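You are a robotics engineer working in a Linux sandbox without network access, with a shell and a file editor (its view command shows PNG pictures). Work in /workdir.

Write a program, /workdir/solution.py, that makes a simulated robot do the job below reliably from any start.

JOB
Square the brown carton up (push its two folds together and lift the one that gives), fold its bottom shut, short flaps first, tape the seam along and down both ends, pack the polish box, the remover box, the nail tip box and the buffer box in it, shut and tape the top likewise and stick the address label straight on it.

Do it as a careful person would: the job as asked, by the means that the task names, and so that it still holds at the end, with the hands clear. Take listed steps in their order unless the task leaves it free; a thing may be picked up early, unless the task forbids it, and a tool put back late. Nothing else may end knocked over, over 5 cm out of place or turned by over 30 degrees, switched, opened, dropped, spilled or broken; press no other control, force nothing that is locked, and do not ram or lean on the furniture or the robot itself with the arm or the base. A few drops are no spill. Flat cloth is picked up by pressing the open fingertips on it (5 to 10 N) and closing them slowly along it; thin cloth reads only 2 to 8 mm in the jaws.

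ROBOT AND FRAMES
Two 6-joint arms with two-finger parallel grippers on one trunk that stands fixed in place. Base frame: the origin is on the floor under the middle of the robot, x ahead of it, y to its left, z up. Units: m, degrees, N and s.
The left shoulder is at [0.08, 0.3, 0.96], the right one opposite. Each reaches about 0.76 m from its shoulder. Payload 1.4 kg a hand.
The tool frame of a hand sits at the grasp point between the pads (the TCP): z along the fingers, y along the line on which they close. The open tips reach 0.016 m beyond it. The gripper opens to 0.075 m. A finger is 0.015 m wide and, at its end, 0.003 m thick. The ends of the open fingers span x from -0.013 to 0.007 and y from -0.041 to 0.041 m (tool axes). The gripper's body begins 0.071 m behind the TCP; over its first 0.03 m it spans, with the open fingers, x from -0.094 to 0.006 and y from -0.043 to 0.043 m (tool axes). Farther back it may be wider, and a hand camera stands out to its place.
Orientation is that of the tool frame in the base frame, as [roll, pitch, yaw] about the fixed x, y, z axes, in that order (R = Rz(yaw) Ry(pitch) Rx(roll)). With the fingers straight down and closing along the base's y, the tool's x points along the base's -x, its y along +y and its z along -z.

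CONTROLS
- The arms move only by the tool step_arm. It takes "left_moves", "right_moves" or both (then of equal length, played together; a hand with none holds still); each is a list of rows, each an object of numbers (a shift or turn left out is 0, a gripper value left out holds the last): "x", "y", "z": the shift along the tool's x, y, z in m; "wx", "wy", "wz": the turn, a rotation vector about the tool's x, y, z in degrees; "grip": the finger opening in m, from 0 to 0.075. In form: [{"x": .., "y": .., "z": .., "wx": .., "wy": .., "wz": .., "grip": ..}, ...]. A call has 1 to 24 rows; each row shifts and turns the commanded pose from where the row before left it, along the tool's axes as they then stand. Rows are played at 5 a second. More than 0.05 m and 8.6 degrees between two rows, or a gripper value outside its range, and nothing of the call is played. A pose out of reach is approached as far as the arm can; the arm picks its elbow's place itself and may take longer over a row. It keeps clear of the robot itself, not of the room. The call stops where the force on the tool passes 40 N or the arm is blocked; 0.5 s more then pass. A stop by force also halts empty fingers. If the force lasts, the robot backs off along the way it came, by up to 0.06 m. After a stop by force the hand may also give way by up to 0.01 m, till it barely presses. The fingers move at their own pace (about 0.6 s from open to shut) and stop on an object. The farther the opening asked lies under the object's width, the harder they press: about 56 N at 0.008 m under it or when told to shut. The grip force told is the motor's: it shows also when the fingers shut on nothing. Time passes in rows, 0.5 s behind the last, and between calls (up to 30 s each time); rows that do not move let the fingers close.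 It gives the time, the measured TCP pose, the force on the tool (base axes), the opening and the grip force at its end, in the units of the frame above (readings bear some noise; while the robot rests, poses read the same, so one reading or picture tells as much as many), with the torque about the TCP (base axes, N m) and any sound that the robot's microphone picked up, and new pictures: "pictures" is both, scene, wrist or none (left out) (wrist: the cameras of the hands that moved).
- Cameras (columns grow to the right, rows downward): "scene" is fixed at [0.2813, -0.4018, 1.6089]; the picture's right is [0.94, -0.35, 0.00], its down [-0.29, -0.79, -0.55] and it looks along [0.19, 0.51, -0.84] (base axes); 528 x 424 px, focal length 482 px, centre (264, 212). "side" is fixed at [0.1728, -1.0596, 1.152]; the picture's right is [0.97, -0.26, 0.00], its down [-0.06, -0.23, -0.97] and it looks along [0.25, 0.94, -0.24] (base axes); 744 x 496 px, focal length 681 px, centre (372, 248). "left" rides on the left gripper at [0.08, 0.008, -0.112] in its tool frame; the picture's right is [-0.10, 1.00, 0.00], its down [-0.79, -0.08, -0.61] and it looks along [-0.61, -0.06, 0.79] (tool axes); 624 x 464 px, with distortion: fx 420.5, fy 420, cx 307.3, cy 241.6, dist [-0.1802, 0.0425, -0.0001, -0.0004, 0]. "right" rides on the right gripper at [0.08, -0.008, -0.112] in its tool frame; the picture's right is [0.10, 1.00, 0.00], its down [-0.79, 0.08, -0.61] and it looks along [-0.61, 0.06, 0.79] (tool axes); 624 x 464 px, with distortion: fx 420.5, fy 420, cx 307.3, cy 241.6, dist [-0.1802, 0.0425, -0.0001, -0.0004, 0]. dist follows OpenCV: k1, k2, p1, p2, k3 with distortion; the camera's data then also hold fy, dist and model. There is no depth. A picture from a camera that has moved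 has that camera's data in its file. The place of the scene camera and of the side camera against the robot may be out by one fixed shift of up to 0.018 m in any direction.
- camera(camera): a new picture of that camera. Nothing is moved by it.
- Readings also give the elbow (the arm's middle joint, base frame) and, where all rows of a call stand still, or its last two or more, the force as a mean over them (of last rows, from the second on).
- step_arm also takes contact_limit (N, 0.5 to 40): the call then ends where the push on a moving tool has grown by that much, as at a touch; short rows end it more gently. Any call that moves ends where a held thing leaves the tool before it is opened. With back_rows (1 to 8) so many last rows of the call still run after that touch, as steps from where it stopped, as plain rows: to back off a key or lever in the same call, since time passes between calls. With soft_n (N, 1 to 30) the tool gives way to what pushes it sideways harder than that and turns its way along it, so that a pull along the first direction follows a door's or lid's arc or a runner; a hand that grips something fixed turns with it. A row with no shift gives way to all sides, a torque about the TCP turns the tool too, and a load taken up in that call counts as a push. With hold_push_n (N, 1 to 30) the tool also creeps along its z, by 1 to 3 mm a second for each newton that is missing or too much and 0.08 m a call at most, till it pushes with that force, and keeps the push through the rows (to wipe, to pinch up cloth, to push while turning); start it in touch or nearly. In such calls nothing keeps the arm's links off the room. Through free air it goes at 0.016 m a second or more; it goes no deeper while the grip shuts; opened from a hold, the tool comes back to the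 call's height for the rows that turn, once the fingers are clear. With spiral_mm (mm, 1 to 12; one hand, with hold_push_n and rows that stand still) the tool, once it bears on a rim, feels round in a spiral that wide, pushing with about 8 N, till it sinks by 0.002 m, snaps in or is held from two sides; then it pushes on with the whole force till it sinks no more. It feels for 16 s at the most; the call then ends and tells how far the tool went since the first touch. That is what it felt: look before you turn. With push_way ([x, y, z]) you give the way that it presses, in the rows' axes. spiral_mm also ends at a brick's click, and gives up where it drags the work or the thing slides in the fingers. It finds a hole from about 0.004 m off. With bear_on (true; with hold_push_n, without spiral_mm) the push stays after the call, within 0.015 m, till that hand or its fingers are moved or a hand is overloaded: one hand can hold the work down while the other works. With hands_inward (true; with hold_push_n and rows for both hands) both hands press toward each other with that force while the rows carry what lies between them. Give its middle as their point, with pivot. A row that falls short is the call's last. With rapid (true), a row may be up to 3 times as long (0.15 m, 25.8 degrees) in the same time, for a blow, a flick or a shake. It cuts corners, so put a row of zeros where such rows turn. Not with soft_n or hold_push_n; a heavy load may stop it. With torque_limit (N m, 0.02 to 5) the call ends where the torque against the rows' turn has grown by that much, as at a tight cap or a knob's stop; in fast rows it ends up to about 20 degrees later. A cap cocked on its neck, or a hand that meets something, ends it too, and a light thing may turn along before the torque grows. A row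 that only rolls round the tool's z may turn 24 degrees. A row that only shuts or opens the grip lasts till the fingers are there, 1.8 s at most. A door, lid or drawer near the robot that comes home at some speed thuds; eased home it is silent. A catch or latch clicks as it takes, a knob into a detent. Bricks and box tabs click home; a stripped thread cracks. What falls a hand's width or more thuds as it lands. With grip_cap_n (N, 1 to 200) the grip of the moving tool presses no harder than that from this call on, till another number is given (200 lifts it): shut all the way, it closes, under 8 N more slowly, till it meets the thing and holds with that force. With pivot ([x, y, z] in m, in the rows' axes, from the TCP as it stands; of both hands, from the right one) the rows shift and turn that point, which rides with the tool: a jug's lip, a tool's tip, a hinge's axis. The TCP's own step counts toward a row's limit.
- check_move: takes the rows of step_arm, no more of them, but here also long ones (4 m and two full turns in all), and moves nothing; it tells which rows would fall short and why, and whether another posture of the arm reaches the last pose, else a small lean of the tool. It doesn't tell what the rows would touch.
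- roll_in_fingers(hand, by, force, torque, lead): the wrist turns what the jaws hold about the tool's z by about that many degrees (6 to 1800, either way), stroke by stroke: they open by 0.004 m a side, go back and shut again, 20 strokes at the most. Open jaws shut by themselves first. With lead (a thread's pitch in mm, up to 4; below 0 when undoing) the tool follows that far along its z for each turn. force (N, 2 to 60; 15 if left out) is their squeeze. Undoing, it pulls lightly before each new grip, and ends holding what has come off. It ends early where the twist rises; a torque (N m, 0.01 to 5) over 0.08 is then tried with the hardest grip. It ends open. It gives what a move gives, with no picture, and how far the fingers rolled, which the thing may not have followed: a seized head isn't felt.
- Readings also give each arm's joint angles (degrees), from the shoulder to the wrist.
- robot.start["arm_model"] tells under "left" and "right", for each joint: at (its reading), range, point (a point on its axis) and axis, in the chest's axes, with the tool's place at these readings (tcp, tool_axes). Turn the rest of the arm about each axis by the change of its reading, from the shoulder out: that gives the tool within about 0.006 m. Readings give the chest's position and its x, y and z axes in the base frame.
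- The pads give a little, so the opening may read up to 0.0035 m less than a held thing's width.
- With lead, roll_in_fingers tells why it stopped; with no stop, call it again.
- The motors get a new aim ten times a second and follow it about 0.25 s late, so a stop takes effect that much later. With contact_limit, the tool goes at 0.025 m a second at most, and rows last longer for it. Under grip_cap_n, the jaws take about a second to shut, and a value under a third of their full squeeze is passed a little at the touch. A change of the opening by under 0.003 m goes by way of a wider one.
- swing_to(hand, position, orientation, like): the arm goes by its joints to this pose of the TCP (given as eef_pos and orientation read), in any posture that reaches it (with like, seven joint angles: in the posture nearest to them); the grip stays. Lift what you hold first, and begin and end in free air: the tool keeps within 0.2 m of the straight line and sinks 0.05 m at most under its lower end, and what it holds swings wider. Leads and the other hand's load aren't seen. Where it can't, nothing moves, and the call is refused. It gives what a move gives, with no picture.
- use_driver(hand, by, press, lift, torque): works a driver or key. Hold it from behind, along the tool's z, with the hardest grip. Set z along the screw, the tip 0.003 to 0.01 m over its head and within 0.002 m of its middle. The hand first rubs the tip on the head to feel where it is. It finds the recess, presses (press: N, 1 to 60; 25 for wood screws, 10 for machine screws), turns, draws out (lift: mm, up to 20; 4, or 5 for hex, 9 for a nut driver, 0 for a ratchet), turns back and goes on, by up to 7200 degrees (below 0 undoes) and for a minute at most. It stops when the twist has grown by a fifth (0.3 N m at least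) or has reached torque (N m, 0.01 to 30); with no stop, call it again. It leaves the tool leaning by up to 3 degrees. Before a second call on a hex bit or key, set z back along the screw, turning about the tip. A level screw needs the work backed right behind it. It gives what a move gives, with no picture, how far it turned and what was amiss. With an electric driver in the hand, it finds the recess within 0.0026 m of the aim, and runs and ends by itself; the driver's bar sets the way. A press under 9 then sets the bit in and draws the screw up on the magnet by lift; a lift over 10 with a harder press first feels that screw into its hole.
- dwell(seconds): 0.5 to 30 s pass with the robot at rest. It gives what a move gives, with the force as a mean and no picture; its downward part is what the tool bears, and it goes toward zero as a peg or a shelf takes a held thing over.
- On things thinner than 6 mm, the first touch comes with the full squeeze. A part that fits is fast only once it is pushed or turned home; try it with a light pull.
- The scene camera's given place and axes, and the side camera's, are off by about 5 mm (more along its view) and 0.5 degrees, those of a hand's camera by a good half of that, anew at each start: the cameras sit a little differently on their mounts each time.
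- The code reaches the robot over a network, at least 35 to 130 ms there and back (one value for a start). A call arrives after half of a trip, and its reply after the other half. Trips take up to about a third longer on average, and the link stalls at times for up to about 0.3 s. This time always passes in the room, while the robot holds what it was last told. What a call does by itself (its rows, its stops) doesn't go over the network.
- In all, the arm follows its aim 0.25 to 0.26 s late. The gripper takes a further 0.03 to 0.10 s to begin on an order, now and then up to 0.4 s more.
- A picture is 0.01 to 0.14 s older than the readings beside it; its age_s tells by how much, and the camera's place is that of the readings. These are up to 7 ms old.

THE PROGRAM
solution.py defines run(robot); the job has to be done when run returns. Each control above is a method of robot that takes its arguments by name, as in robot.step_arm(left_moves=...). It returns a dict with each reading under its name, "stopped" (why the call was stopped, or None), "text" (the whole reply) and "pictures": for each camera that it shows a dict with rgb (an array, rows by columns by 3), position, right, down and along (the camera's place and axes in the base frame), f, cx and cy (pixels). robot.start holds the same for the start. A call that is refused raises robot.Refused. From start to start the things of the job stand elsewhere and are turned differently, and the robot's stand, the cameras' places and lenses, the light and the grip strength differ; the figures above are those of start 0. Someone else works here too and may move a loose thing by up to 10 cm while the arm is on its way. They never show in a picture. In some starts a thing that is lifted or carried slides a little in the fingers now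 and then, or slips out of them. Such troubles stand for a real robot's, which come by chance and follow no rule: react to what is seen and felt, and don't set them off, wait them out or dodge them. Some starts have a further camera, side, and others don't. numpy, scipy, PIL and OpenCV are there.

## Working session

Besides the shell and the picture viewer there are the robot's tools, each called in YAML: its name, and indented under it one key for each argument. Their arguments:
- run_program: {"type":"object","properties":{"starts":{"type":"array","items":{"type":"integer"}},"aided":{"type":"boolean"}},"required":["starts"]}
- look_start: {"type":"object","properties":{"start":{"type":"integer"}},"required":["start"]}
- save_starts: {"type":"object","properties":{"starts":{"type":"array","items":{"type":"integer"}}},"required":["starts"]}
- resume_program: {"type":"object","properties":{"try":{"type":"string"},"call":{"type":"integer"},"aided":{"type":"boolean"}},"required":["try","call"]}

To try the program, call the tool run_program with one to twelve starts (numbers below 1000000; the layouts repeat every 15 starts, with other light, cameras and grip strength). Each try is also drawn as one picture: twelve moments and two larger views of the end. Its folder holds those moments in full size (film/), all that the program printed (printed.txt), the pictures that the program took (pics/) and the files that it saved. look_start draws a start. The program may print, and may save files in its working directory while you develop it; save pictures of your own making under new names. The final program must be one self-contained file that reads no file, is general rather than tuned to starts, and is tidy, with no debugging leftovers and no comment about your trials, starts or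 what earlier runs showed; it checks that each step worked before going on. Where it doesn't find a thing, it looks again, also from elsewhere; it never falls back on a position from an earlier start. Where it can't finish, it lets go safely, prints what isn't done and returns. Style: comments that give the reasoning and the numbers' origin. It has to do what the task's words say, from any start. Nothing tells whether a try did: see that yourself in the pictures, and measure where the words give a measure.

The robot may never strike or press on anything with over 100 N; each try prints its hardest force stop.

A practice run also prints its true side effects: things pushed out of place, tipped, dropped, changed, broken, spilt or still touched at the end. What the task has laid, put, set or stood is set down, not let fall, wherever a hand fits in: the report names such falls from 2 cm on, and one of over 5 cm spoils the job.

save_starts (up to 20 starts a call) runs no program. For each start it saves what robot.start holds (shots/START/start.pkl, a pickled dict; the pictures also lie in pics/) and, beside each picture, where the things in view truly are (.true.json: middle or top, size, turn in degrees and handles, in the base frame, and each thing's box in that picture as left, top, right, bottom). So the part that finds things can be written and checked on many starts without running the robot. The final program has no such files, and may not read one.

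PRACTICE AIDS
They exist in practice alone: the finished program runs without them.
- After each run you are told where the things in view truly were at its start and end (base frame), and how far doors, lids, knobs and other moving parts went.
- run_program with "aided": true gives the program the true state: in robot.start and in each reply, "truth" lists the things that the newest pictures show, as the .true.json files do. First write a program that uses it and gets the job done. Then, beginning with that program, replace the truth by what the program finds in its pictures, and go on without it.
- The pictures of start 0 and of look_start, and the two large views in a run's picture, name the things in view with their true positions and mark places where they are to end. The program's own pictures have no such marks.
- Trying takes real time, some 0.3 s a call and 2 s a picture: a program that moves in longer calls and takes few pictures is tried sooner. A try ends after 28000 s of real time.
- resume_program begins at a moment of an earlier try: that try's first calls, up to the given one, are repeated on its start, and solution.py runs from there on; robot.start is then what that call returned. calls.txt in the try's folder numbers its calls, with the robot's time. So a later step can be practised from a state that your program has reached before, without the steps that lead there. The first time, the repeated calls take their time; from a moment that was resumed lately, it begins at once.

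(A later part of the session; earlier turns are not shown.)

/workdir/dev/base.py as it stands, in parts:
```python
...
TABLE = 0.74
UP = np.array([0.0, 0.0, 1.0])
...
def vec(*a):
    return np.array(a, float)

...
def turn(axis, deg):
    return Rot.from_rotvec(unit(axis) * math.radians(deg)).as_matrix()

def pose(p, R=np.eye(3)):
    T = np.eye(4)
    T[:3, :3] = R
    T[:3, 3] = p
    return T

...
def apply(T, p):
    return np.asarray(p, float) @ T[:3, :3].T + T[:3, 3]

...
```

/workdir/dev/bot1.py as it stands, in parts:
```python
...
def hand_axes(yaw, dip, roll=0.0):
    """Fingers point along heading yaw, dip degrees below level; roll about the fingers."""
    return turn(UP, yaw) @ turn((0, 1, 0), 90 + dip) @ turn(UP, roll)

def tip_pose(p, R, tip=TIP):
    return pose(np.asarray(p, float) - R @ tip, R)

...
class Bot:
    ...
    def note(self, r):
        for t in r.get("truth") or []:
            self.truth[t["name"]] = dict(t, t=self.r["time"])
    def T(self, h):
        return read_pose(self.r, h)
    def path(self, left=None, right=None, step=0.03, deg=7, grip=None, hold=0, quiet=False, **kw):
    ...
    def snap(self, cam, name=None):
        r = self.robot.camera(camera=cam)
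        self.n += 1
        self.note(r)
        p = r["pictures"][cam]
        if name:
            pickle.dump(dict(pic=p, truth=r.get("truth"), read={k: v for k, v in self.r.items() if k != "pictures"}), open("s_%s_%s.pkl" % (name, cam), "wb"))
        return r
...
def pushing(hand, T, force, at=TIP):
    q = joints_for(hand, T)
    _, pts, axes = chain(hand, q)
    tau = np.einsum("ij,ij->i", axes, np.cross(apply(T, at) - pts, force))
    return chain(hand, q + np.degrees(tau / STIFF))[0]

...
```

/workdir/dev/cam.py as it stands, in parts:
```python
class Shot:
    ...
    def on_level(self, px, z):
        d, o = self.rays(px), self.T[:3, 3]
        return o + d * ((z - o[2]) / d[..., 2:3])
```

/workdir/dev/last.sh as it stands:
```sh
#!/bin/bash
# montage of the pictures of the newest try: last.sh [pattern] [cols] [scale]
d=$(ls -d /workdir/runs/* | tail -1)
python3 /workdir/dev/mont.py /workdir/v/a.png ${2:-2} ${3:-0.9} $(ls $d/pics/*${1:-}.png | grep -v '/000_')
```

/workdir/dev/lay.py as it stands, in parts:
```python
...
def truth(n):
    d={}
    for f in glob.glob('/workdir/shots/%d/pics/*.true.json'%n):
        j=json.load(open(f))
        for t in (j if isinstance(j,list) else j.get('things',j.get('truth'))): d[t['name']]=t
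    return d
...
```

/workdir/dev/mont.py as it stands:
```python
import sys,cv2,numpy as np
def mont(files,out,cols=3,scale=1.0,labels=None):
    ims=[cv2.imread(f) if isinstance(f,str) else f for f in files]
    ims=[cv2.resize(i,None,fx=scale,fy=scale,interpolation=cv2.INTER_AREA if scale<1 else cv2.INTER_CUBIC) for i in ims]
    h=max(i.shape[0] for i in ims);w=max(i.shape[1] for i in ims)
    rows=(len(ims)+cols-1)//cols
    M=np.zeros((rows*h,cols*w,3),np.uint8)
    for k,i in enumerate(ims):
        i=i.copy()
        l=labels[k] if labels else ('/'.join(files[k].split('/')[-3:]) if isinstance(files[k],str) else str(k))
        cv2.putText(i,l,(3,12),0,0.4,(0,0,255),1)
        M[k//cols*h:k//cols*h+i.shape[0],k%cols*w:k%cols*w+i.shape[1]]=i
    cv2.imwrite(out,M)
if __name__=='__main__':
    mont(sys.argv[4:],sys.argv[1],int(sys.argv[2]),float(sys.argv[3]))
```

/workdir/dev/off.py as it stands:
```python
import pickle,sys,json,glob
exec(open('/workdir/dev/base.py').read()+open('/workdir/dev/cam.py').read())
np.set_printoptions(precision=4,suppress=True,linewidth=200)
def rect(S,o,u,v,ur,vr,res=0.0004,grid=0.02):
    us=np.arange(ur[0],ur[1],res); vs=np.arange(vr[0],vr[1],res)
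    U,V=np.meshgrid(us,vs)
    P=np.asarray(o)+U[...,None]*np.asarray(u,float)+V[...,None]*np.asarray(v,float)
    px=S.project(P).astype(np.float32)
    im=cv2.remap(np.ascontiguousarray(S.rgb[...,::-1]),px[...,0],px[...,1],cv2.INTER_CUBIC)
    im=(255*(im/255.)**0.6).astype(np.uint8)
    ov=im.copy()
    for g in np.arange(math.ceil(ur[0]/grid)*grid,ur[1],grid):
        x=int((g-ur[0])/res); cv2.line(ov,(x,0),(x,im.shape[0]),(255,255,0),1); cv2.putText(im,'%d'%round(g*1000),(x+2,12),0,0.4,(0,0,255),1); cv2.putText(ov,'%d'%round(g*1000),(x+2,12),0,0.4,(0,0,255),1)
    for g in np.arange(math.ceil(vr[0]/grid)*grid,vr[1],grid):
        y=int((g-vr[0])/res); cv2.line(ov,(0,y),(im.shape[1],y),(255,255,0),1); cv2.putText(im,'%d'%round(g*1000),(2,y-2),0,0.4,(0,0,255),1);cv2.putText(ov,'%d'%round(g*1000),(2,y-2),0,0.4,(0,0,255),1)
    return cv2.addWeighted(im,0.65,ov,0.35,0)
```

resume_program:
  try: "012_start0"
  call: 39
  aided: true

```text
start 0: the program ran to its end; ended at 127 s after 21 calls; force stops 0; side effects: order gun is still touched; order back bottom is still touched; picture: runs/016_start0/film.png
truly, at the start (base frame, m): brown carton middle [0.474, 0.01, 0.742], turned -90.0 degrees; polish box middle [0.404, 0.431, 0.763], turned -95.0 degrees; brown carton inside top [0.432, 0.01, 0.818], turned -90.0 degrees; remover box middle [0.486, 0.424, 0.765], turned -95.0 degrees; nail tip box middle [0.394, 0.309, 0.757], turned -95.0 degrees; buffer box middle [0.476, 0.302, 0.759], turned -95.0 degrees; address label middle [0.59, 0.341, 0.821], turned -95.0 degrees; brown carton front bottom flap middle [0.388, 0.01, 0.742], turned to 0.0 degrees (shut 90.0, open 0.0); brown carton left bottom flap middle [0.392, 0.04, 0.748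], turned to 0.0 degrees (shut 90.0, open 0.0); brown carton back bottom flap middle [0.388, -0.14, 0.751], turned to 0.0 degrees (shut 90.0, open 0.0); brown carton right bottom flap middle [0.392, -0.17, 0.744], turned to -0.0 degrees (shut 90.0, open 0.0); brown carton left wall middle [0.474, 0.04, 0.748], turned to 2.0 degrees (shut 90.0, open 0.0); brown carton back wall middle [0.475, -0.14, 0.751], turned to 178.0 degrees (shut 90.0, open 0.0); brown carton right wall middle [0.475, -0.17, 0.744], turned to 2.0 degrees (shut 90.0, open 0.0); green work board middle [0.524, 0.366, 0.743], turned -95.0 degrees; brown carton left top flap middle [0.557, 0.04, 0.748], turned to 0.0 degrees (shut 90.0, open 0.0)
truly, at the end (base frame, m): brown carton middle [0.553, 0.016, 0.742], turned -106.0 degrees; polish box middle [0.404, 0.431, 0.763], turned -95.0 degrees; remover box middle [0.486, 0.424, 0.765], turned -95.0 degrees; nail tip box middle [0.394, 0.309, 0.757], turned -95.0 degrees; buffer box middle [0.476, 0.302, 0.759], turned -95.0 degrees; address label middle [0.59, 0.341, 0.821], turned -95.0 degrees; brown carton back bottom flap middle [0.448, -0.033, 0.875], turned to -0.7 degrees (shut 90.0, open 0.0); brown carton back wall middle [0.531, -0.057, 0.874], turned to 120.9 degrees (shut 90.0, open 0.0); red tape gun middle [0.476, -0.353, 0.817], turned 1.0 degrees; brown work board middle [0.5, -0.36, 0.743], turned -90.0 degrees; brown carton right bottom flap middle [0.433, -0.099, 0.807], turned to 1.4 degrees (shut 90.0, open 0.0); brown carton right wall middle [0.512, -0.123, 0.807], turned to 59.1 degrees (shut 90.0, open 0.0); brown carton back top flap middle [0.614, -0.082, 0.874], turned to 0.0 degrees (shut 90.0, open 0.0); brown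 carton left bottom flap middle [0.493, 0.105, 0.809], turned to 0.0 degrees (shut 90.0, open 0.0); brown carton front bottom flap middle [0.47, 0.041, 0.742], turned to 0.5 degrees (shut 90.0, open 0.0); brown carton left wall middle [0.572, 0.082, 0.809], turned to 59.1 degrees (shut 90.0, open 0.0)
truly, parts that move: brown carton front bottom flap turns from 90 (shut) to 0 (open) degrees: 0 at the start, 0 to 0.5 on the way, 0.5 at the end; brown carton left bottom flap turns from 90 (shut) to 0 (open) degrees: 0 at the start, 0 to 0 on the way, 0 at the end; brown carton back bottom flap turns from 90 (shut) to 0 (open) degrees: 0 at the start, -0.9 to 0 on the way, -0.7 at the end; brown carton right bottom flap turns from 90 (shut) to 0 (open) degrees: -0 at the start, -0 to 6.4 on the way, 1.4 at the end; brown carton left wall turns from 90 (shut) to 0 (open) degrees: 2 at the start, 2 to 128.1 on the way, 59.1 at the end; brown carton back wall turns from 90 (shut) to 0 (open) degrees: 178 at the start, 51.9 to 178 on the way, 120.9 at the end; brown carton right wall turns from 90 (shut) to 0 (open) degrees: 2 at the start, 2 to 128.1 on the way, 59.1 at the end; brown carton left top flap turns from 90 (shut) to 0 (open) degrees: 0 at the start, 0 to 0.5 on the way, 0.5 at the end
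shut_open': [90.0, 0.0], 't': 78.5}
{'name': 'brown carton front bottom flap', 'centre': [0.385, -0.084, 0.742], 'handles': [[0.355, -0.05, 0.742]], 'moves': 'turns', 'axis': [0.01, 1.0, 0.0], 'pivot': [0.423, -0.085, 0.742], 'now': 0.2, 'shut_open': [90.0, 0.0], 't': 78.5}
  !! reach left [-99 -99 -99 -99 -99 -99 -99 -99 -99 -99 -99 -99 -99] None
#3 L t=80 tip [ 0.467 -0.06   0.904] err [-4. 30. 33.] 15.1d F [-0.8, -0.5, 0.2] w 0.0750 stopped in row 7 (left hand): the force on the tool changed by as much 
#4 L t=82 tip [ 0.459 -0.042  0.886] err [0. 2. 0.] 0.3d F [1.1, -0.8, 0.2] w 0.0750  
     bbf=0 fbf=0 lbf=0 rbf=-0 btf=0 ltf=0 rtf=-0 bw=110 lw=70 rw=70 | carton [0.471, -0.085, 0.742] -91.0 0 
    at 30 [-3.05, -3.25, 0.23] bbf=-1 fbf=0 lbf=0 rbf=6 btf=0 ltf=0 rtf=-0 bw=120 lw=60 rw=60 | carton [0.509, -0.041, 0.742] -111.0 0 
    rel [-0.76, 0.47, 0.23] bbf=-1 fbf=0 lbf=0 rbf=1 btf=0 ltf=0 rtf=-0 bw=121 lw=59 rw=59 | carton [0.508, -0.041, 0.742] -111.0 0 
    at 60 [-1.25, -1.17, 0.36] bbf=-1 fbf=0 lbf=0 rbf=2 btf=0 ltf=0 rtf=-0 bw=121 lw=59 rw=59 | carton [0.53, -0.014, 0.742] -113.0 0 
    rel [0.47, 0.44, -0.8] bbf=-1 fbf=0 lbf=0 rbf=1 btf=0 ltf=0 rtf=-0 bw=121 lw=59 rw=59 | carton [0.53, -0.014, 0.742] -113.0 0 
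    at 90 [-1.57, -0.48, 0.72] bbf=-1 fbf=0 lbf=0 rbf=2 btf=0 ltf=0 rtf=-0 bw=121 lw=59 rw=59 | carton [0.546, 0.008, 0.742] -109.0 0 
    rel [1.06, 0.4, -0.72] bbf=-1 fbf=0 lbf=0 rbf=1 btf=0 ltf=0 rtf=-0 bw=121 lw=59 rw=59 | carton [0.546, 0.008, 0.742] -109.0 0 
    at 120 [-1.13, 0.02, 0.65] bbf=-1 fbf=0 lbf=0 rbf=1 btf=0 rtf=-0 bw=121 lw=59 rw=59 | carton [0.552, 0.015, 0.742] -106.0 0 
    rel [0.9, 0.7, -0.73] bbf=-1 fbf=0 lbf=0 rbf=1 btf=0 ltf=0 rtf=-0 bw=121 lw=59 rw=59 | carton [0.552, 0.015, 0.742] -107.0 0 
    at 140 [-1.05, -0.03, 0.46] bbf=-1 fbf=0 lbf=0 rbf=1 btf=0 rtf=-0 bw=121 lw=59 rw=59 | carton [0.553, 0.016, 0.742] -106.0 0 
    rel [1.25, -0.04, -0.81] bbf=-1 fbf=0 lbf=0 rbf=1 btf=0 ltf=0 rtf=-0 bw=121 lw=59 rw=59 | carton [0.553, 0.016, 0.742] -106.0 0 
#18 R t=123 tip [ 0.429 -0.371  0.756] err [ 1.  1. -1.] 0.4d F [-0.3, 0.5, 0.6] w 0.0604  
#19 R t=124 tip [ 0.43  -0.371  0.756] err [ 2.  1. -0.] 0.5d F [-0.3, -0.2, 4.8] w 0.0217  
#20 R t=127 tip [ 0.421 -0.371  0.801] err [-6.  1. -5.] 1.6d F [0.1, -0.2, -5.1] w 0.0217  
{'name': 'red tape gun', 'centre': [0.476, -0.353, 0.817], 'size': [0.307, 0.125, 0.058], 'yaw': 1.0, 'tilt': 3, 'foot_top_z': [0.78, 0.853], 'handles': [[0.382, -0.371, 0.821]], 't': 126.8}
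```

```bash
cd /workdir; cat runs/016*/printed.txt | head -40; bash dev/last.sh "" 2 0.9
```

```text
  !! reach left [ 30.  30.  30.  30.  30.  30.  34.  39.  43.  39.  35.  31.  26.  15. -99. -99. -99.] None
     bbf=0 fbf=0 lbf=0 rbf=-0 btf=0 ltf=0 rtf=-0 bw=108 lw=72 rw=72 | carton [0.471, -0.085, 0.742] -91.0 0 
{'name': 'brown carton', 'centre': [0.471, -0.085, 0.742], 'size': [0.21, 0.096, 0.004], 'yaw': -91.0, 'tilt': 0, 'foot_top_z': [0.74, 0.743], 't': 78.5}
{'name': 'brown carton left wall', 'centre': [0.472, -0.001, 0.816], 'moves': 'turns', 'axis': [-1.0, 0.01, 0.0], 'pivot': [0.472, -0.026, 0.887], 'now': 72.3, 'shut_open': [90.0, 0.0], 't': 78.5}
{'name': 'brown carton right wall', 'centre': [0.47, -0.215, 0.815], 'moves': 'turns', 'axis': [-1.0, 0.01, 0.0], 'pivot': [0.47, -0.19, 0.743], 'now': 72.3, 'shut_open': [90.0, 0.0], 't': 78.5}
{'name': 'brown carton left bottom flap', 'centre': [0.389, 0.0, 0.816], 'handles': [[0.36, -0.007, 0.839]], 'moves': 'turns', 'axis': [0.0, -0.3, 0.95], 'pivot': [0.428, -0.001, 0.816], 'now': 0.0, 'shut_open': [90.0, 0.0], 't': 78.5}
{'name': 'brown carton back wall', 'centre': [0.47, -0.131, 0.888], 'moves': 'turns', 'axis': [-1.0, 0.01, 0.0], 'pivot': [0.469, -0.236, 0.886], 'now': 107.7, 'shut_open': [90.0, 0.0], 't': 78.5}
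{'name': 'brown carton left top flap', 'centre': [0.554, -0.002, 0.816], 'handles': [[0.584, -0.003, 0.816]], 'moves': 'turns', 'axis': [0.0, 0.3, -0.95], 'pivot': [0.516, -0.002, 0.816], 'now': 0.5, 'shut_open': [90.0, 0.0], 't': 78.5}
{'name': 'brown carton right bottom flap', 'centre': [0.387, -0.214, 0.814], 'handles': [[0.357, -0.206, 0.792]], 'moves': 'turns', 'axis': [0.0, 0.3, -0.95], 'pivot': [0.425, -0.214, 0.814], 'now': -0.0, 'shut_open': [90.0, 0.0], 't': 78.5}
{'name': 'brown carton right top flap', 'centre': [0.552, -0.216, 0.814], 'handles': [[0.582, -0.216, 0.814]], 'moves': 'turns', 'axis': [0.0, -0.3, 0.95], 'pivot': [0.514, -0.215, 0.814], 'now': -0.0, 'shut_open': [90.0, 0.0], 't': 78.5}
{'name': 'brown carton back bottom flap', 'centre': [0.384, -0.13, 0.888], 'handles': [[0.354, -0.163, 0.888]], 'moves': 'turns', 'axis': [-0.01, -1.0, 0.0], 'pivot': [0.422, -0.13, 0.888], 'now': 0.0, 'shut_open': [90.0, 0.0], 't': 78.5}
{'name': 'brown carton back top flap', 'centre': [0.557, -0.131, 0.888], 'handles': [[0.587, -0.132, 0.888]], 'moves': 'turns', 'axis': [0.01, 1.0, 0.0], 'pivot': [0.519, -0.131, 0.888], 'now': 0.0, 'shut_open': [90.0, 0.0], 't': 78.5}
{'name': 'brown carton front bottom flap', 'centre': [0.385, -0.084, 0.742], 'handles': [[0.355, -0.05, 0.742]], 'moves': 'turns', 'axis': [0.01, 1.0, 0.0], 'pivot': [0.423, -0.085, 0.742], 'now': 0.2, 'shut_open': [90.0, 0.0], 't': 78.5}
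  !! reach left [-99 -99 -99 -99 -99 -99 -99 -99 -99 -99 -99 -99 -99] None
#3 L t=80 tip [ 0.467 -0.06   0.904] err [-4. 30. 33.] 15.1d F [-0.8, -0.5, 0.2] w 0.0750 stopped in row 7 (left hand): the force on the tool changed by as much 
#4 L t=82 tip [ 0.459 -0.042  0.886] err [0. 2. 0.] 0.3d F [1.1, -0.8, 0.2] w 0.0750  
     bbf=0 fbf=0 lbf=0 rbf=-0 btf=0 ltf=0 rtf=-0 bw=110 lw=70 rw=70 | carton [0.471, -0.085, 0.742] -91.0 0 
    at 30 [-3.05, -3.25, 0.23] bbf=-1 fbf=0 lbf=0 rbf=6 btf=0 ltf=0 rtf=-0 bw=120 lw=60 rw=60 | carton [0.509, -0.041, 0.742] -111.0 0 
    rel [-0.76, 0.47, 0.23] bbf=-1 fbf=0 lbf=0 rbf=1 btf=0 ltf=0 rtf=-0 bw=121 lw=59 rw=59 | carton [0.508, -0.041, 0.742] -111.0 0 
    at 60 [-1.25, -1.17, 0.36] bbf=-1 fbf=0 lbf=0 rbf=2 btf=0 ltf=0 rtf=-0 bw=121 lw=59 rw=59 | carton [0.53, -0.014, 0.742] -113.0 0 
    rel [0.47, 0.44, -0.8] bbf=-1 fbf=0 lbf=0 rbf=1 btf=0 ltf=0 rtf=-0 bw=121 lw=59 rw=59 | carton [0.53, -0.014, 0.742] -113.0 0 
    at 90 [-1.57, -0.48, 0.72] bbf=-1 fbf=0 lbf=0 rbf=2 btf=0 ltf=0 rtf=-0 bw=121 lw=59 rw=59 | carton [0.546, 0.008, 0.742] -109.0 0 
    rel [1.06, 0.4, -0.72] bbf=-1 fbf=0 lbf=0 rbf=1 btf=0 ltf=0 rtf=-0 bw=121 lw=59 rw=59 | carton [0.546, 0.008, 0.742] -109.0 0 
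    at 120 [-1.13, 0.02, 0.65] bbf=-1 fbf=0 lbf=0 rbf=1 btf=0 rtf=-0 bw=121 lw=59 rw=59 | carton [0.552, 0.015, 0.742] -106.0 0 
    rel [0.9, 0.7, -0.73] bbf=-1 fbf=0 lbf=0 rbf=1 btf=0 ltf=0 rtf=-0 bw=121 lw=59 rw=59 | carton [0.552, 0.015, 0.742] -107.0 0 
    at 140 [-1.05, -0.03, 0.46] bbf=-1 fbf=0 lbf=0 rbf=1 btf=0 rtf=-0 bw=121 lw=59 rw=59 | carton [0.553, 0.016, 0.742] -106.0 0 
    rel [1.25, -0.04, -0.81] bbf=-1 fbf=0 lbf=0 rbf=1 btf=0 ltf=0 rtf=-0 bw=121 lw=59 rw=59 | carton [0.553, 0.016, 0.742] -106.0 0 
#18 R t=123 tip [ 0.429 -0.371  0.756] err [ 1.  1. -1.] 0.4d F [-0.3, 0.5, 0.6] w 0.0604  
#19 R t=124 tip [ 0.43  -0.371  0.756] err [ 2.  1. -0.] 0.5d F [-0.3, -0.2, 4.8] w 0.0217  
#20 R t=127 tip [ 0.421 -0.371  0.801] err [-6.  1. -5.] 1.6d F [0.1, -0.2, -5.1] w 0.0217  
{'name': 'red tape gun', 'centre': [0.476, -0.353, 0.817], 'size': [0.307, 0.125, 0.058], 'yaw': 1.0, 'tilt': 3, 'foot_top_z': [0.78, 0.853], 'handles': [[0.382, -0.371, 0.821]], 't': 126.8}
```

View /workdir/v/a.png

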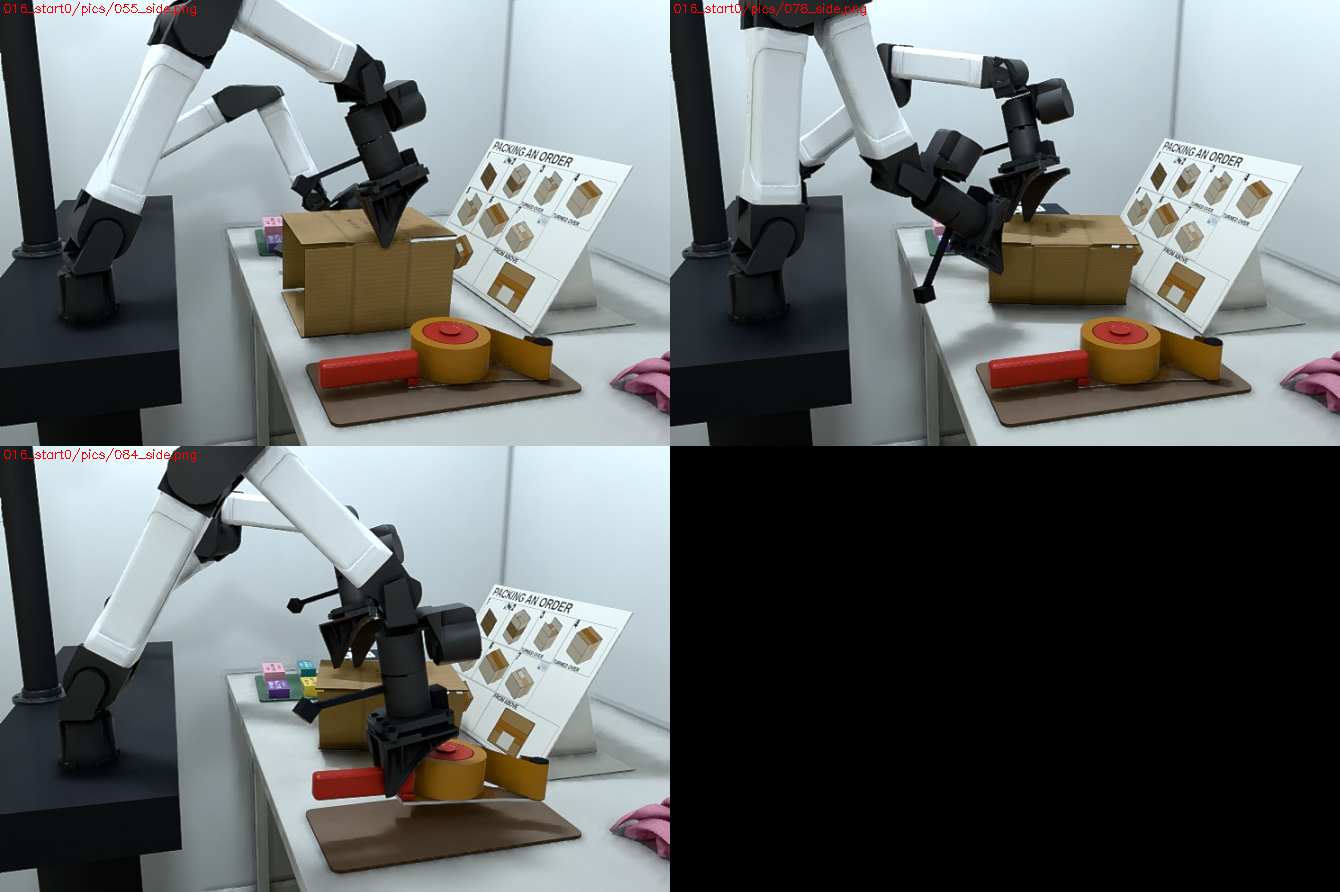

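```bash
cd /workdir; tail -2 runs/011_start0/calls.txt; grep -n "" runs/012_start0/calls.txt | sed -n 26,32p; cat > dev/e2.py <<'EOF'

def run(robot):
    b = Bot(robot)
    C = pose((0.474, 0.010, TABLE), turn(UP, 0))   # x: tube axis, y: length
    X = vec(1, 0, 0)
    def L(y, z, lean, f=0, d=0): return pushing("left", C @ tip_pose((0, y, z), turn(X, -lean) @ hand_axes(0, 84)), C[:3, :3] @ vec(0, -f, -d))
    def R(y, z, lean, f=0): return pushing("right", C @ tip_pose((0, y, z), turn(X, lean) @ hand_axes(0, 84 - 100 * max(0, z - 0.02))), C[:3, :3] @ vec(0, f, 0))
    def arc(a, s, f, r=0.15): return R(s - 0.108 - r * math.cos(math.radians(a)), r * math.sin(math.radians(a)) - 0.003, -3 - a * 0.1, f)
    def top(a, s, f, lift=0): return pushing("right", C @ tip_pose((0, s - 0.06 - 0.15 * math.cos(math.radians(a)), 0.15 * math.sin(math.radians(a)) + 0.006 + lift), hand_axes(20, 70)), vec(0, 0, -f))
    b.cmd = dict(left=L(0.106, 0, 28, 3, 2), right=arc(90, 0, 3))
    def show(t): print(t, b.r.get("right_mean force"), b.truth["brown carton left wall"]["now"], b.truth["brown carton"]["tilt"], b.truth["brown carton"]["centre"])
    s = -0.12
    b.path(right=arc(90, s, 3), left=L(0.106 + s, 0.002, 35, 3), step=0.012, hold=2, quiet=True); show("shift")
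    b.path(right=[arc(a, s, 1) for a in np.linspace(90, 30, 5)], step=0.012, hold=2, quiet=True); show("released")
    b.path(right=arc(50, s, 0, 0.25), left=L(0.106 + s, 0.002, 60, 1), quiet=True); show("free")
    for t in (110, 130, 150, 170):
        a0 = b.truth["brown carton left wall"]["now"]; s = b.truth["brown carton"]["centre"][1] - 0.01
        if t == 110:
            b.path(right=[arc(a0 - 15, s, 0, 0.2), arc(a0 - 10, s, 0, 0.14)] + [arc(a, s, 3) for a in np.linspace(a0, 120, 8)], step=0.012, hold=2, quiet=True); show("at 120")
            b.path(right=[arc(a, s, 1) for a in np.linspace(120, 50, 6)] + [arc(50, s, 0, 0.25)], step=0.012, hold=2, quiet=True); show("released")
            b.path(left=[L(0.12, 0.03, 50), L(0.2, 0.2, 30)], quiet=True)
            continue
        b.path(right=[top(a0, s, 0, 0.03), top(a0, s, 0)] + [top(a, s, 5) for a in np.linspace(a0 + 5, t, 8)], step=0.01, hold=3, quiet=True); show("at %d" % t)
        b.path(right=[top(a, s, 3) for a in np.linspace(t, t - 50, 6)] + [top(t - 50, s, 0, 0.05)], step=0.01, hold=3, quiet=True); show("released")
    b.snap("side")
    b.r = robot.dwell(seconds=10); b.note(b.r); show("dwell")
EOF
cat dev/base.py dev/cam.py dev/bot1.py dev/e2.py > solution.py
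```

```text
27 41.1 s step_arm
28 42.9 s step_arm
26:26 39.3 s step_arm
27:27 41.1 s step_arm
28:28 42.9 s step_arm
29:29 45.6 s step_arm
30:30 47.6 s step_arm
31:31 51.1 s step_arm
32:32 55.1 s step_arm
```

resume_program:
  try: "011_start0"
  call: 28
  aided: true

```text
start 0: the program ran to its end; ended at 135 s after 23 calls; force stops 0; side effects: none; picture: runs/017_start0/film.png
truly, at the start (base frame, m): brown carton middle [0.474, 0.01, 0.742], turned -90.0 degrees; polish box middle [0.404, 0.431, 0.763], turned -95.0 degrees; brown carton inside top [0.432, 0.01, 0.818], turned -90.0 degrees; remover box middle [0.486, 0.424, 0.765], turned -95.0 degrees; nail tip box middle [0.394, 0.309, 0.757], turned -95.0 degrees; buffer box middle [0.476, 0.302, 0.759], turned -95.0 degrees; address label middle [0.59, 0.341, 0.821], turned -95.0 degrees; brown carton front bottom flap middle [0.388, 0.01, 0.742], turned to 0.0 degrees (shut 90.0, open 0.0); brown carton left bottom flap middle [0.392, 0.04, 0.748], turned to 0.0 degrees (shut 90.0, open 0.0); brown carton back bottom flap middle [0.388, -0.14, 0.751], turned to 0.0 degrees (shut 90.0, open 0.0); brown carton right bottom flap middle [0.392, -0.17, 0.744], turned to -0.0 degrees (shut 90.0, open 0.0); brown carton left wall middle [0.474, 0.04, 0.748], turned to 2.0 degrees (shut 90.0, open 0.0); brown carton back wall middle [0.475, -0.14, 0.751], turned to 178.0 degrees (shut 90.0, open 0.0); brown carton right wall middle [0.475, -0.17, 0.744], turned to 2.0 degrees (shut 90.0, open 0.0); green work board middle [0.524, 0.366, 0.743], turned -95.0 degrees; brown carton left top flap middle [0.557, 0.04, 0.748], turned to 0.0 degrees (shut 90.0, open 0.0)
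truly, at the end (base frame, m): brown carton middle [0.476, -0.06, 0.742], turned -94.0 degrees; polish box middle [0.404, 0.431, 0.763], turned -95.0 degrees; brown carton inside top [0.434, -0.057, 0.818], turned -94.0 degrees; remover box middle [0.486, 0.424, 0.765], turned -95.0 degrees; nail tip box middle [0.394, 0.309, 0.757], turned -95.0 degrees; buffer box middle [0.476, 0.302, 0.759], turned -95.0 degrees; address label middle [0.59, 0.341, 0.821], turned -95.0 degrees; brown carton left wall middle [0.48, -0.01, 0.795], turned to 41.8 degrees (shut 90.0, open 0.0); brown carton back wall middle [0.469, -0.172, 0.846], turned to 138.2 degrees (shut 90.0, open 0.0); brown carton left bottom flap middle [0.397, -0.004, 0.795], turned to 0.0 degrees (shut 90.0, open 0.0); brown carton left top flap middle [0.562, -0.015, 0.795], turned to 0.0 degrees (shut 90.0, open 0.0); brown carton back bottom flap middle [0.382, -0.166, 0.846], turned to 0.0 degrees (shut 90.0, open 0.0); brown carton back top flap middle [0.555, -0.177, 0.846], turned to 0.0 degrees (shut 90.0, open 0.0); brown carton front bottom flap middle [0.39, -0.054, 0.742], turned to 0.2 degrees (shut 90.0, open 0.0); brown carton front top flap middle [0.562, -0.066, 0.742], turned to 0.1 degrees (shut 90.0, open 0.0); brown carton right wall middle [0.465, -0.222, 0.792], turned to 41.8 degrees (shut 90.0, open 0.0)
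truly, parts that move: brown carton front bottom flap turns from 90 (shut) to 0 (open) degrees: 0 at the start, 0 to 0.2 on the way, 0.2 at the end; brown carton left bottom flap turns from 90 (shut) to 0 (open) degrees: 0 at the start, 0 to 0 on the way, 0 at the end; brown carton back bottom flap turns from 90 (shut) to 0 (open) degrees: 0 at the start, 0 to 0 on the way, 0 at the end; brown carton right bottom flap turns from 90 (shut) to 0 (open) degrees: -0 at the start, -0 to -0 on the way, -0 at the end; brown carton left wall turns from 90 (shut) to 0 (open) degrees: 2 at the start, 2 to 123.5 on the way, 41.8 at the end; brown carton back wall turns from 90 (shut) to 0 (open) degrees: 178 at the start, 56.5 to 178 on the way, 138.2 at the end; brown carton right wall turns from 90 (shut) to 0 (open) degrees: 2 at the start, 2 to 123.5 on the way, 41.8 at the end; brown carton left top flap turns from 90 (shut) to 0 (open) degrees: 0 at the start, 0 to 0 on the way, 0 at the end
shift [1.4, -0.53, 0.36] 94.3 1 [0.474, -0.11, 0.746]
released [-1.79, 0.42, -0.14] 39.1 1 [0.474, -0.109, 0.744]
free None 40.1 0 [0.474, -0.114, 0.742]
at 120 [-2.22, -2.41, 0.05] 123.5 2 [0.475, -0.11, 0.746]
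released [0.09, 0.12, -0.68] 62.3 0 [0.474, -0.109, 0.742]
at 130 [-1.45, -1.06, 0.21] 46.0 0 [0.477, -0.056, 0.742]
released [-1.15, -0.42, -0.4] 46.0 0 [0.477, -0.056, 0.742]
at 150 [-1.56, -1.24, 0.13] 46.0 0 [0.477, -0.056, 0.742]
released [-1.05, -0.49, -0.64] 46.0 0 [0.477, -0.056, 0.742]
at 170 [-1.71, -1.06, 0.54] 41.8 0 [0.476, -0.06, 0.742]
released [-0.42, -0.36, -0.4] 41.8 0 [0.476, -0.06, 0.742]
dwell [0.0, 0.05, -0.22] 41.8 0 [0.476, -0.06, 0.742]
```

```bash
cd /workdir
cat > dev/e2.py <<'EOF'

def run(robot):
    b = Bot(robot)
    C = pose((0.474, 0.010, TABLE), turn(UP, 0))   # x: tube axis, y: length
    X = vec(1, 0, 0)
    def L(y, z, lean, f=0, d=0): return pushing("left", C @ tip_pose((0, y, z), turn(X, -lean) @ hand_axes(0, 84)), C[:3, :3] @ vec(0, -f, -d))
    def R(y, z, lean, f=0): return pushing("right", C @ tip_pose((0, y, z), turn(X, lean) @ hand_axes(0, 84 - 100 * max(0, z - 0.02))), C[:3, :3] @ vec(0, f, 0))
    def arc(a, s, f, r=0.15): return R(s - 0.108 - r * math.cos(math.radians(a)), r * math.sin(math.radians(a)) - 0.003, -3 - a * 0.1, f)
    AT = vec(0, 0.006, -0.006)
    def over(a, s, lean, fy, fz, lift=0): return pushing("right", C @ tip_pose((0, s - 0.105 - 0.15 * math.cos(math.radians(a)), 0.15 * math.sin(math.radians(a)) + 0.003 + lift), turn(X, -lean) @ hand_axes(0, 71), AT), vec(0, fy, -fz), AT)
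    b.cmd = dict(left=L(0.106, 0, 28, 3, 2), right=arc(90, 0, 3))
    def show(t): print(t, b.r.get("right_mean force"), b.truth["brown carton left wall"]["now"], b.truth["brown carton"]["tilt"], b.truth["brown carton"]["centre"], b.truth["brown carton"]["yaw"], apply(b.T("right"), AT))
    s = -0.13
    b.path(right=arc(90, s, 3), left=L(0.106 + s, 0.002, 35, 3), step=0.012, hold=2, quiet=True); show("shift")
    b.path(right=over(90, s, 25, 3, 2), step=0.012, hold=2, quiet=True); show("deeper")
    b.path(right=over(95, s, 60, 3, 5), step=0.012, hold=2, quiet=True); show("lean")
    b.snap("side")
    b.path(right=over(95, s, 60, 2.5, 8), step=0.012, hold=2, quiet=True); show("press")
    b.path(left=[L(0.106 + s + 0.04, 0.02, 30), L(0.2, 0.15, 30)], quiet=True); show("left off")
    b.path(right=[over(a, s, 60, 0.5, 5) for a in np.linspace(105, 150, 6)], step=0.012, hold=2, quiet=True); show("at 150")
    b.snap("side")
    b.path(right=[over(a, s, 60, 0, 1) for a in np.linspace(150, 95, 6)] + [over(85, s, 50, 0, 0, 0.05)], step=0.012, hold=2, quiet=True); show("released")
    b.r = robot.dwell(seconds=5); b.note(b.r); show("dwell")
EOF
cat dev/base.py dev/cam.py dev/bot1.py dev/e2.py > solution.py
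```

```text
(no output)
```

resume_program:
  try: "011_start0"
  call: 28
  aided: true

```text
start 0: the program crashed; ended at 53 s after 6 calls; force stops 0; side effects: order back is still touched; picture: runs/018_start0/film.png
truly, at the start (base frame, m): brown carton middle [0.474, 0.01, 0.742], turned -90.0 degrees; polish box middle [0.404, 0.431, 0.763], turned -95.0 degrees; brown carton inside top [0.432, 0.01, 0.818], turned -90.0 degrees; remover box middle [0.486, 0.424, 0.765], turned -95.0 degrees; nail tip box middle [0.394, 0.309, 0.757], turned -95.0 degrees; buffer box middle [0.476, 0.302, 0.759], turned -95.0 degrees; address label middle [0.59, 0.341, 0.821], turned -95.0 degrees; brown carton front bottom flap middle [0.388, 0.01, 0.742], turned to 0.0 degrees (shut 90.0, open 0.0); brown carton left bottom flap middle [0.392, 0.04, 0.748], turned to 0.0 degrees (shut 90.0, open 0.0); brown carton back bottom flap middle [0.388, -0.14, 0.751], turned to 0.0 degrees (shut 90.0, open 0.0); brown carton right bottom flap middle [0.392, -0.17, 0.744], turned to -0.0 degrees (shut 90.0, open 0.0); brown carton left wall middle [0.474, 0.04, 0.748], turned to 2.0 degrees (shut 90.0, open 0.0); brown carton back wall middle [0.475, -0.14, 0.751], turned to 178.0 degrees (shut 90.0, open 0.0); brown carton right wall middle [0.475, -0.17, 0.744], turned to 2.0 degrees (shut 90.0, open 0.0); green work board middle [0.524, 0.366, 0.743], turned -95.0 degrees; brown carton left top flap middle [0.557, 0.04, 0.748], turned to 0.0 degrees (shut 90.0, open 0.0)
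truly, at the end (base frame, m): brown carton middle [0.476, -0.122, 0.742], turned -90.0 degrees; polish box middle [0.404, 0.431, 0.763], turned -95.0 degrees; remover box middle [0.486, 0.424, 0.765], turned -95.0 degrees; nail tip box middle [0.394, 0.309, 0.757], turned -95.0 degrees; buffer box middle [0.476, 0.302, 0.759], turned -95.0 degrees; address label middle [0.59, 0.341, 0.821], turned -95.0 degrees; brown carton right wall middle [0.476, -0.218, 0.818], turned to 98.5 degrees (shut 90.0, open 0.0); brown carton back wall middle [0.476, -0.1, 0.894], turned to 81.5 degrees (shut 90.0, open 0.0); brown carton right bottom flap middle [0.394, -0.218, 0.818], turned to -0.0 degrees (shut 90.0, open 0.0); brown carton right top flap middle [0.559, -0.218, 0.818], turned to -0.0 degrees (shut 90.0, open 0.0); brown carton back bottom flap middle [0.39, -0.1, 0.894], turned to 0.0 degrees (shut 90.0, open 0.0); brown carton back top flap middle [0.563, -0.1, 0.894], turned to 0.0 degrees (shut 90.0, open 0.0); red tape gun middle [0.484, -0.354, 0.775], turned 0.0 degrees; brown carton front bottom flap middle [0.39, -0.122, 0.742], turned to 0.2 degrees (shut 90.0, open 0.0); brown carton front top flap middle [0.563, -0.122, 0.742], turned to 0.3 degrees (shut 90.0, open 0.0); brown work board middle [0.5, -0.36, 0.743], turned -90.0 degrees
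truly, parts that move: brown carton front bottom flap turns from 90 (shut) to 0 (open) degrees: 0 at the start, 0 to 0.2 on the way, 0.2 at the end; brown carton left bottom flap turns from 90 (shut) to 0 (open) degrees: 0 at the start, 0 to 0 on the way, 0 at the end; brown carton back bottom flap turns from 90 (shut) to 0 (open) degrees: 0 at the start, 0 to 0 on the way, 0 at the end; brown carton right bottom flap turns from 90 (shut) to 0 (open) degrees: -0 at the start, -0 to -0 on the way, -0 at the end; brown carton left wall turns from 90 (shut) to 0 (open) degrees: 2 at the start, 2 to 98.4 on the way, 98.4 at the end; brown carton back wall turns from 90 (shut) to 0 (open) degrees: 178 at the start, 81.5 to 178 on the way, 81.5 at the end; brown carton right wall turns from 90 (shut) to 0 (open) degrees: 2 at the start, 2 to 98.5 on the way, 98.5 at the end; brown carton left top flap turns from 90 (shut) to 0 (open) degrees: 0 at the start, 0 to 0 on the way, 0 at the end
shift [1.66, -0.47, 0.48] 94.2 0 [0.474, -0.12, 0.745] -91.0 [ 0.4683 -0.2134  0.9067]
deeper [-1.51, -1.14, 4.44] 92.7 1 [0.476, -0.12, 0.743] -90.0 [ 0.4731 -0.2216  0.894 ]
lean [-1.79, -1.34, 7.17] 98.4 0 [0.476, -0.122, 0.742] -90.0 [ 0.4728 -0.2076  0.8911]
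press [-1.02, -0.6, 10.71] 98.4 0 [0.476, -0.122, 0.742] -90.0 [ 0.4726 -0.2081  0.8899]
left off None 98.4 0 [0.476, -0.122, 0.742] -90.0 [ 0.4727 -0.2079  0.8899]
Traceback (most recent call last):
  File "solution.py", line 238, in run
    b.path(right=[over(a, s, 60, 0.5, 5) for a in np.linspace(105, 150, 6)], step=0.012, hold=2, quiet=True); show("at 150")
                  ~~~~^^^^^^^^^^^^^^^^^^
  File "solution.py", line 228, in over
    def over(a, s, lean, fy, fz, lift=0): return pushing("right", C @ tip_pose((0, s - 0.105 - 0.15 * math.cos(math.radians(a)), 0.15 * math.sin(math.radians(a)) + 0.003 + lift), turn(X, -lean) @ hand_axes(0, 71), AT), vec(0, fy, -fz), AT)
                                                 ~~~~~~~^^^^^^^^^^^^^^^^^^^^^^^^^^^^^^^^^^^^^^^^^^^^^^^^^^^^^^^^^^^^^^^^^^^^^^^^^^^^^^^^^^^^^^^^^^^^^^^^^^^^^^^^^^^^^^^^^^^^^^^^^^^^^^^^^^^^^^^^^^^^^^^^^^^^^^^^^^^^^^^^^^^^^^^^^^^^^^^^^^^^^^^
  File "solution.py", line 209, in pushing
    _, pts, axes = chain(hand, q)
                   ~~~~~^^^^^^^^^
  File "solution.py", line 200, in chain
    for shift, axis, a in (((0, 0, 0), -s * UP, q[0]), ((0.02, 0, 0), Y, q[1]), ((0, 0, UPPER), Y, q[2] - FORE_BEND), ((0, 0, FORE), Y, q[3] + FORE_BEND),
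                                                ~^^^
TypeError: 'NoneType' object is not subscriptable
```

```bash
cd /workdir; sed -i 's/hand_axes(0, 71), AT)/hand_axes(0, 55), AT)/' dev/e2.py; cat dev/base.py dev/cam.py dev/bot1.py dev/e2.py > solution.py
```

```text
(no output)
```

resume_program:
  try: "011_start0"
  call: 28
  aided: true

```text
start 0: the program ran to its end; ended at 67 s after 10 calls; force stops 0; side effects: none; picture: runs/019_start0/film.png
truly, at the start (base frame, m): brown carton middle [0.474, 0.01, 0.742], turned -90.0 degrees; polish box middle [0.404, 0.431, 0.763], turned -95.0 degrees; brown carton inside top [0.432, 0.01, 0.818], turned -90.0 degrees; remover box middle [0.486, 0.424, 0.765], turned -95.0 degrees; nail tip box middle [0.394, 0.309, 0.757], turned -95.0 degrees; buffer box middle [0.476, 0.302, 0.759], turned -95.0 degrees; address label middle [0.59, 0.341, 0.821], turned -95.0 degrees; brown carton front bottom flap middle [0.388, 0.01, 0.742], turned to 0.0 degrees (shut 90.0, open 0.0); brown carton left bottom flap middle [0.392, 0.04, 0.748], turned to 0.0 degrees (shut 90.0, open 0.0); brown carton back bottom flap middle [0.388, -0.14, 0.751], turned to 0.0 degrees (shut 90.0, open 0.0); brown carton right bottom flap middle [0.392, -0.17, 0.744], turned to -0.0 degrees (shut 90.0, open 0.0); brown carton left wall middle [0.474, 0.04, 0.748], turned to 2.0 degrees (shut 90.0, open 0.0); brown carton back wall middle [0.475, -0.14, 0.751], turned to 178.0 degrees (shut 90.0, open 0.0); brown carton right wall middle [0.475, -0.17, 0.744], turned to 2.0 degrees (shut 90.0, open 0.0); green work board middle [0.524, 0.366, 0.743], turned -95.0 degrees; brown carton left top flap middle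 [0.557, 0.04, 0.748], turned to 0.0 degrees (shut 90.0, open 0.0)
truly, at the end (base frame, m): brown carton middle [0.476, -0.125, 0.742], turned -89.0 degrees; polish box middle [0.404, 0.431, 0.763], turned -95.0 degrees; brown carton inside top [0.434, -0.125, 0.818], turned -89.0 degrees; remover box middle [0.486, 0.424, 0.765], turned -95.0 degrees; nail tip box middle [0.394, 0.309, 0.757], turned -95.0 degrees; buffer box middle [0.476, 0.302, 0.759], turned -95.0 degrees; address label middle [0.59, 0.341, 0.821], turned -95.0 degrees; brown carton back wall middle [0.476, -0.139, 0.895], turned to 95.5 degrees (shut 90.0, open 0.0); brown carton right wall middle [0.477, -0.239, 0.818], turned to 84.5 degrees (shut 90.0, open 0.0); brown carton back bottom flap middle [0.39, -0.14, 0.895], turned to 0.0 degrees (shut 90.0, open 0.0); brown carton back top flap middle [0.562, -0.138, 0.895], turned to 0.0 degrees (shut 90.0, open 0.0); brown carton right bottom flap middle [0.395, -0.24, 0.818], turned to -0.0 degrees (shut 90.0, open 0.0); brown carton right top flap middle [0.559, -0.238, 0.818], turned to -0.0 degrees (shut 90.0, open 0.0); red tape gun middle [0.484, -0.354, 0.775], turned 0.0 degrees; green work board middle [0.524, 0.366, 0.743], turned -95.0 degrees; label feeder middle [0.628, 0.338, 0.783], turned -95.0 degrees
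truly, parts that move: brown carton front bottom flap turns from 90 (shut) to 0 (open) degrees: 0 at the start, 0 to 0.3 on the way, 0.3 at the end; brown carton left bottom flap turns from 90 (shut) to 0 (open) degrees: 0 at the start, 0 to 0 on the way, 0 at the end; brown carton back bottom flap turns from 90 (shut) to 0 (open) degrees: 0 at the start, 0 to 0 on the way, 0 at the end; brown carton right bottom flap turns from 90 (shut) to 0 (open) degrees: -0 at the start, -0 to -0 on the way, -0 at the end; brown carton left wall turns from 90 (shut) to 0 (open) degrees: 2 at the start, 2 to 135.1 on the way, 135.1 at the end; brown carton back wall turns from 90 (shut) to 0 (open) degrees: 178 at the start, 45 to 178 on the way, 95.5 at the end; brown carton right wall turns from 90 (shut) to 0 (open) degrees: 2 at the start, 2 to 135.1 on the way, 84.5 at the end; brown carton left top flap turns from 90 (shut) to 0 (open) degrees: 0 at the start, 0 to 0 on the way, 0 at the end
shift [1.66, -0.47, 0.48] 94.2 0 [0.474, -0.12, 0.745] -91.0 [ 0.4683 -0.2134  0.9067]
deeper [-0.63, -0.63, 3.45] 92.8 1 [0.475, -0.12, 0.744] -90.0 [ 0.474  -0.2217  0.8926]
lean [-1.87, -0.63, 10.24] 99.9 0 [0.476, -0.123, 0.742] -90.0 [ 0.4762 -0.2059  0.8923]
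press [-0.93, 2.54, 15.48] 99.9 0 [0.476, -0.123, 0.742] -90.0 [ 0.4761 -0.2063  0.8914]
left off None 99.9 0 [0.476, -0.123, 0.742] -90.0 [ 0.4762 -0.2062  0.8914]
at 150 [1.03, -6.53, 27.36] 135.1 0 [0.475, -0.119, 0.742] -90.0 [ 0.4741 -0.1159  0.8586]
released [0.91, 1.14, -0.27] 135.1 0 [0.476, -0.125, 0.742] -89.0 [ 0.4754 -0.2385  0.941 ]
dwell [0.62, 0.58, -0.4] 135.1 0 [0.476, -0.125, 0.742] -89.0 [ 0.4754 -0.2386  0.9411]
```

```bash
cd /workdir
cat > /tmp/a.py <<'EOF'
exec(open('/workdir/dev/off.py').read())
s=pickle.load(open('/workdir/shots/0/start.pkl','rb'))
S=Shot(s['pictures']['side']);C=Shot(s['pictures']['scene'])
for z in(.84,.86,.88,.9):
    print(z,S.on_level([[202,412],[189,217]],z).ravel(),C.on_level([[92,180],[200,420]],z).ravel())
EOF
python3 /tmp/a.py; ls shots/3/pics shots/18/pics; python3 dev/mont.py v/a.png 2 1 shots/3/pics/000_scene.png shots/18/pics/000_scene.png $(ls shots/3/pics/000_side.png shots/18/pics/000_side.png 2>/dev/null)
```

```text
0.84 [ 0.1689 -0.434   0.84    0.1619  0.5739  0.84  ] [ 0.1595  0.2572  0.84    0.2374 -0.2458  0.84  ]
0.86 [ 0.1691 -0.4741  0.86    0.1626  0.4692  0.86  ] [ 0.1626  0.2401  0.86    0.2386 -0.2498  0.86  ]
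0.88 [ 0.1694 -0.5142  0.88    0.1633  0.3645  0.88  ] [ 0.1658  0.223   0.88    0.2397 -0.2539  0.88  ]
0.9 [ 0.1696 -0.5543  0.9     0.164   0.2598  0.9   ] [ 0.169   0.2058  0.9     0.2409 -0.2579  0.9   ]
shots/18/pics:
000_left.json
000_left.png
000_left.true.json
000_right.json
000_right.png
000_right.true.json
000_scene.json
000_scene.png
000_scene.true.json
000_side.json
000_side.png
000_side.true.json

shots/3/pics:
000_left.json
000_left.png
000_left.true.json
000_right.json
000_right.png
000_right.true.json
000_scene.json
000_scene.png
000_scene.true.json
000_side.json
000_side.png
000_side.true.json
```

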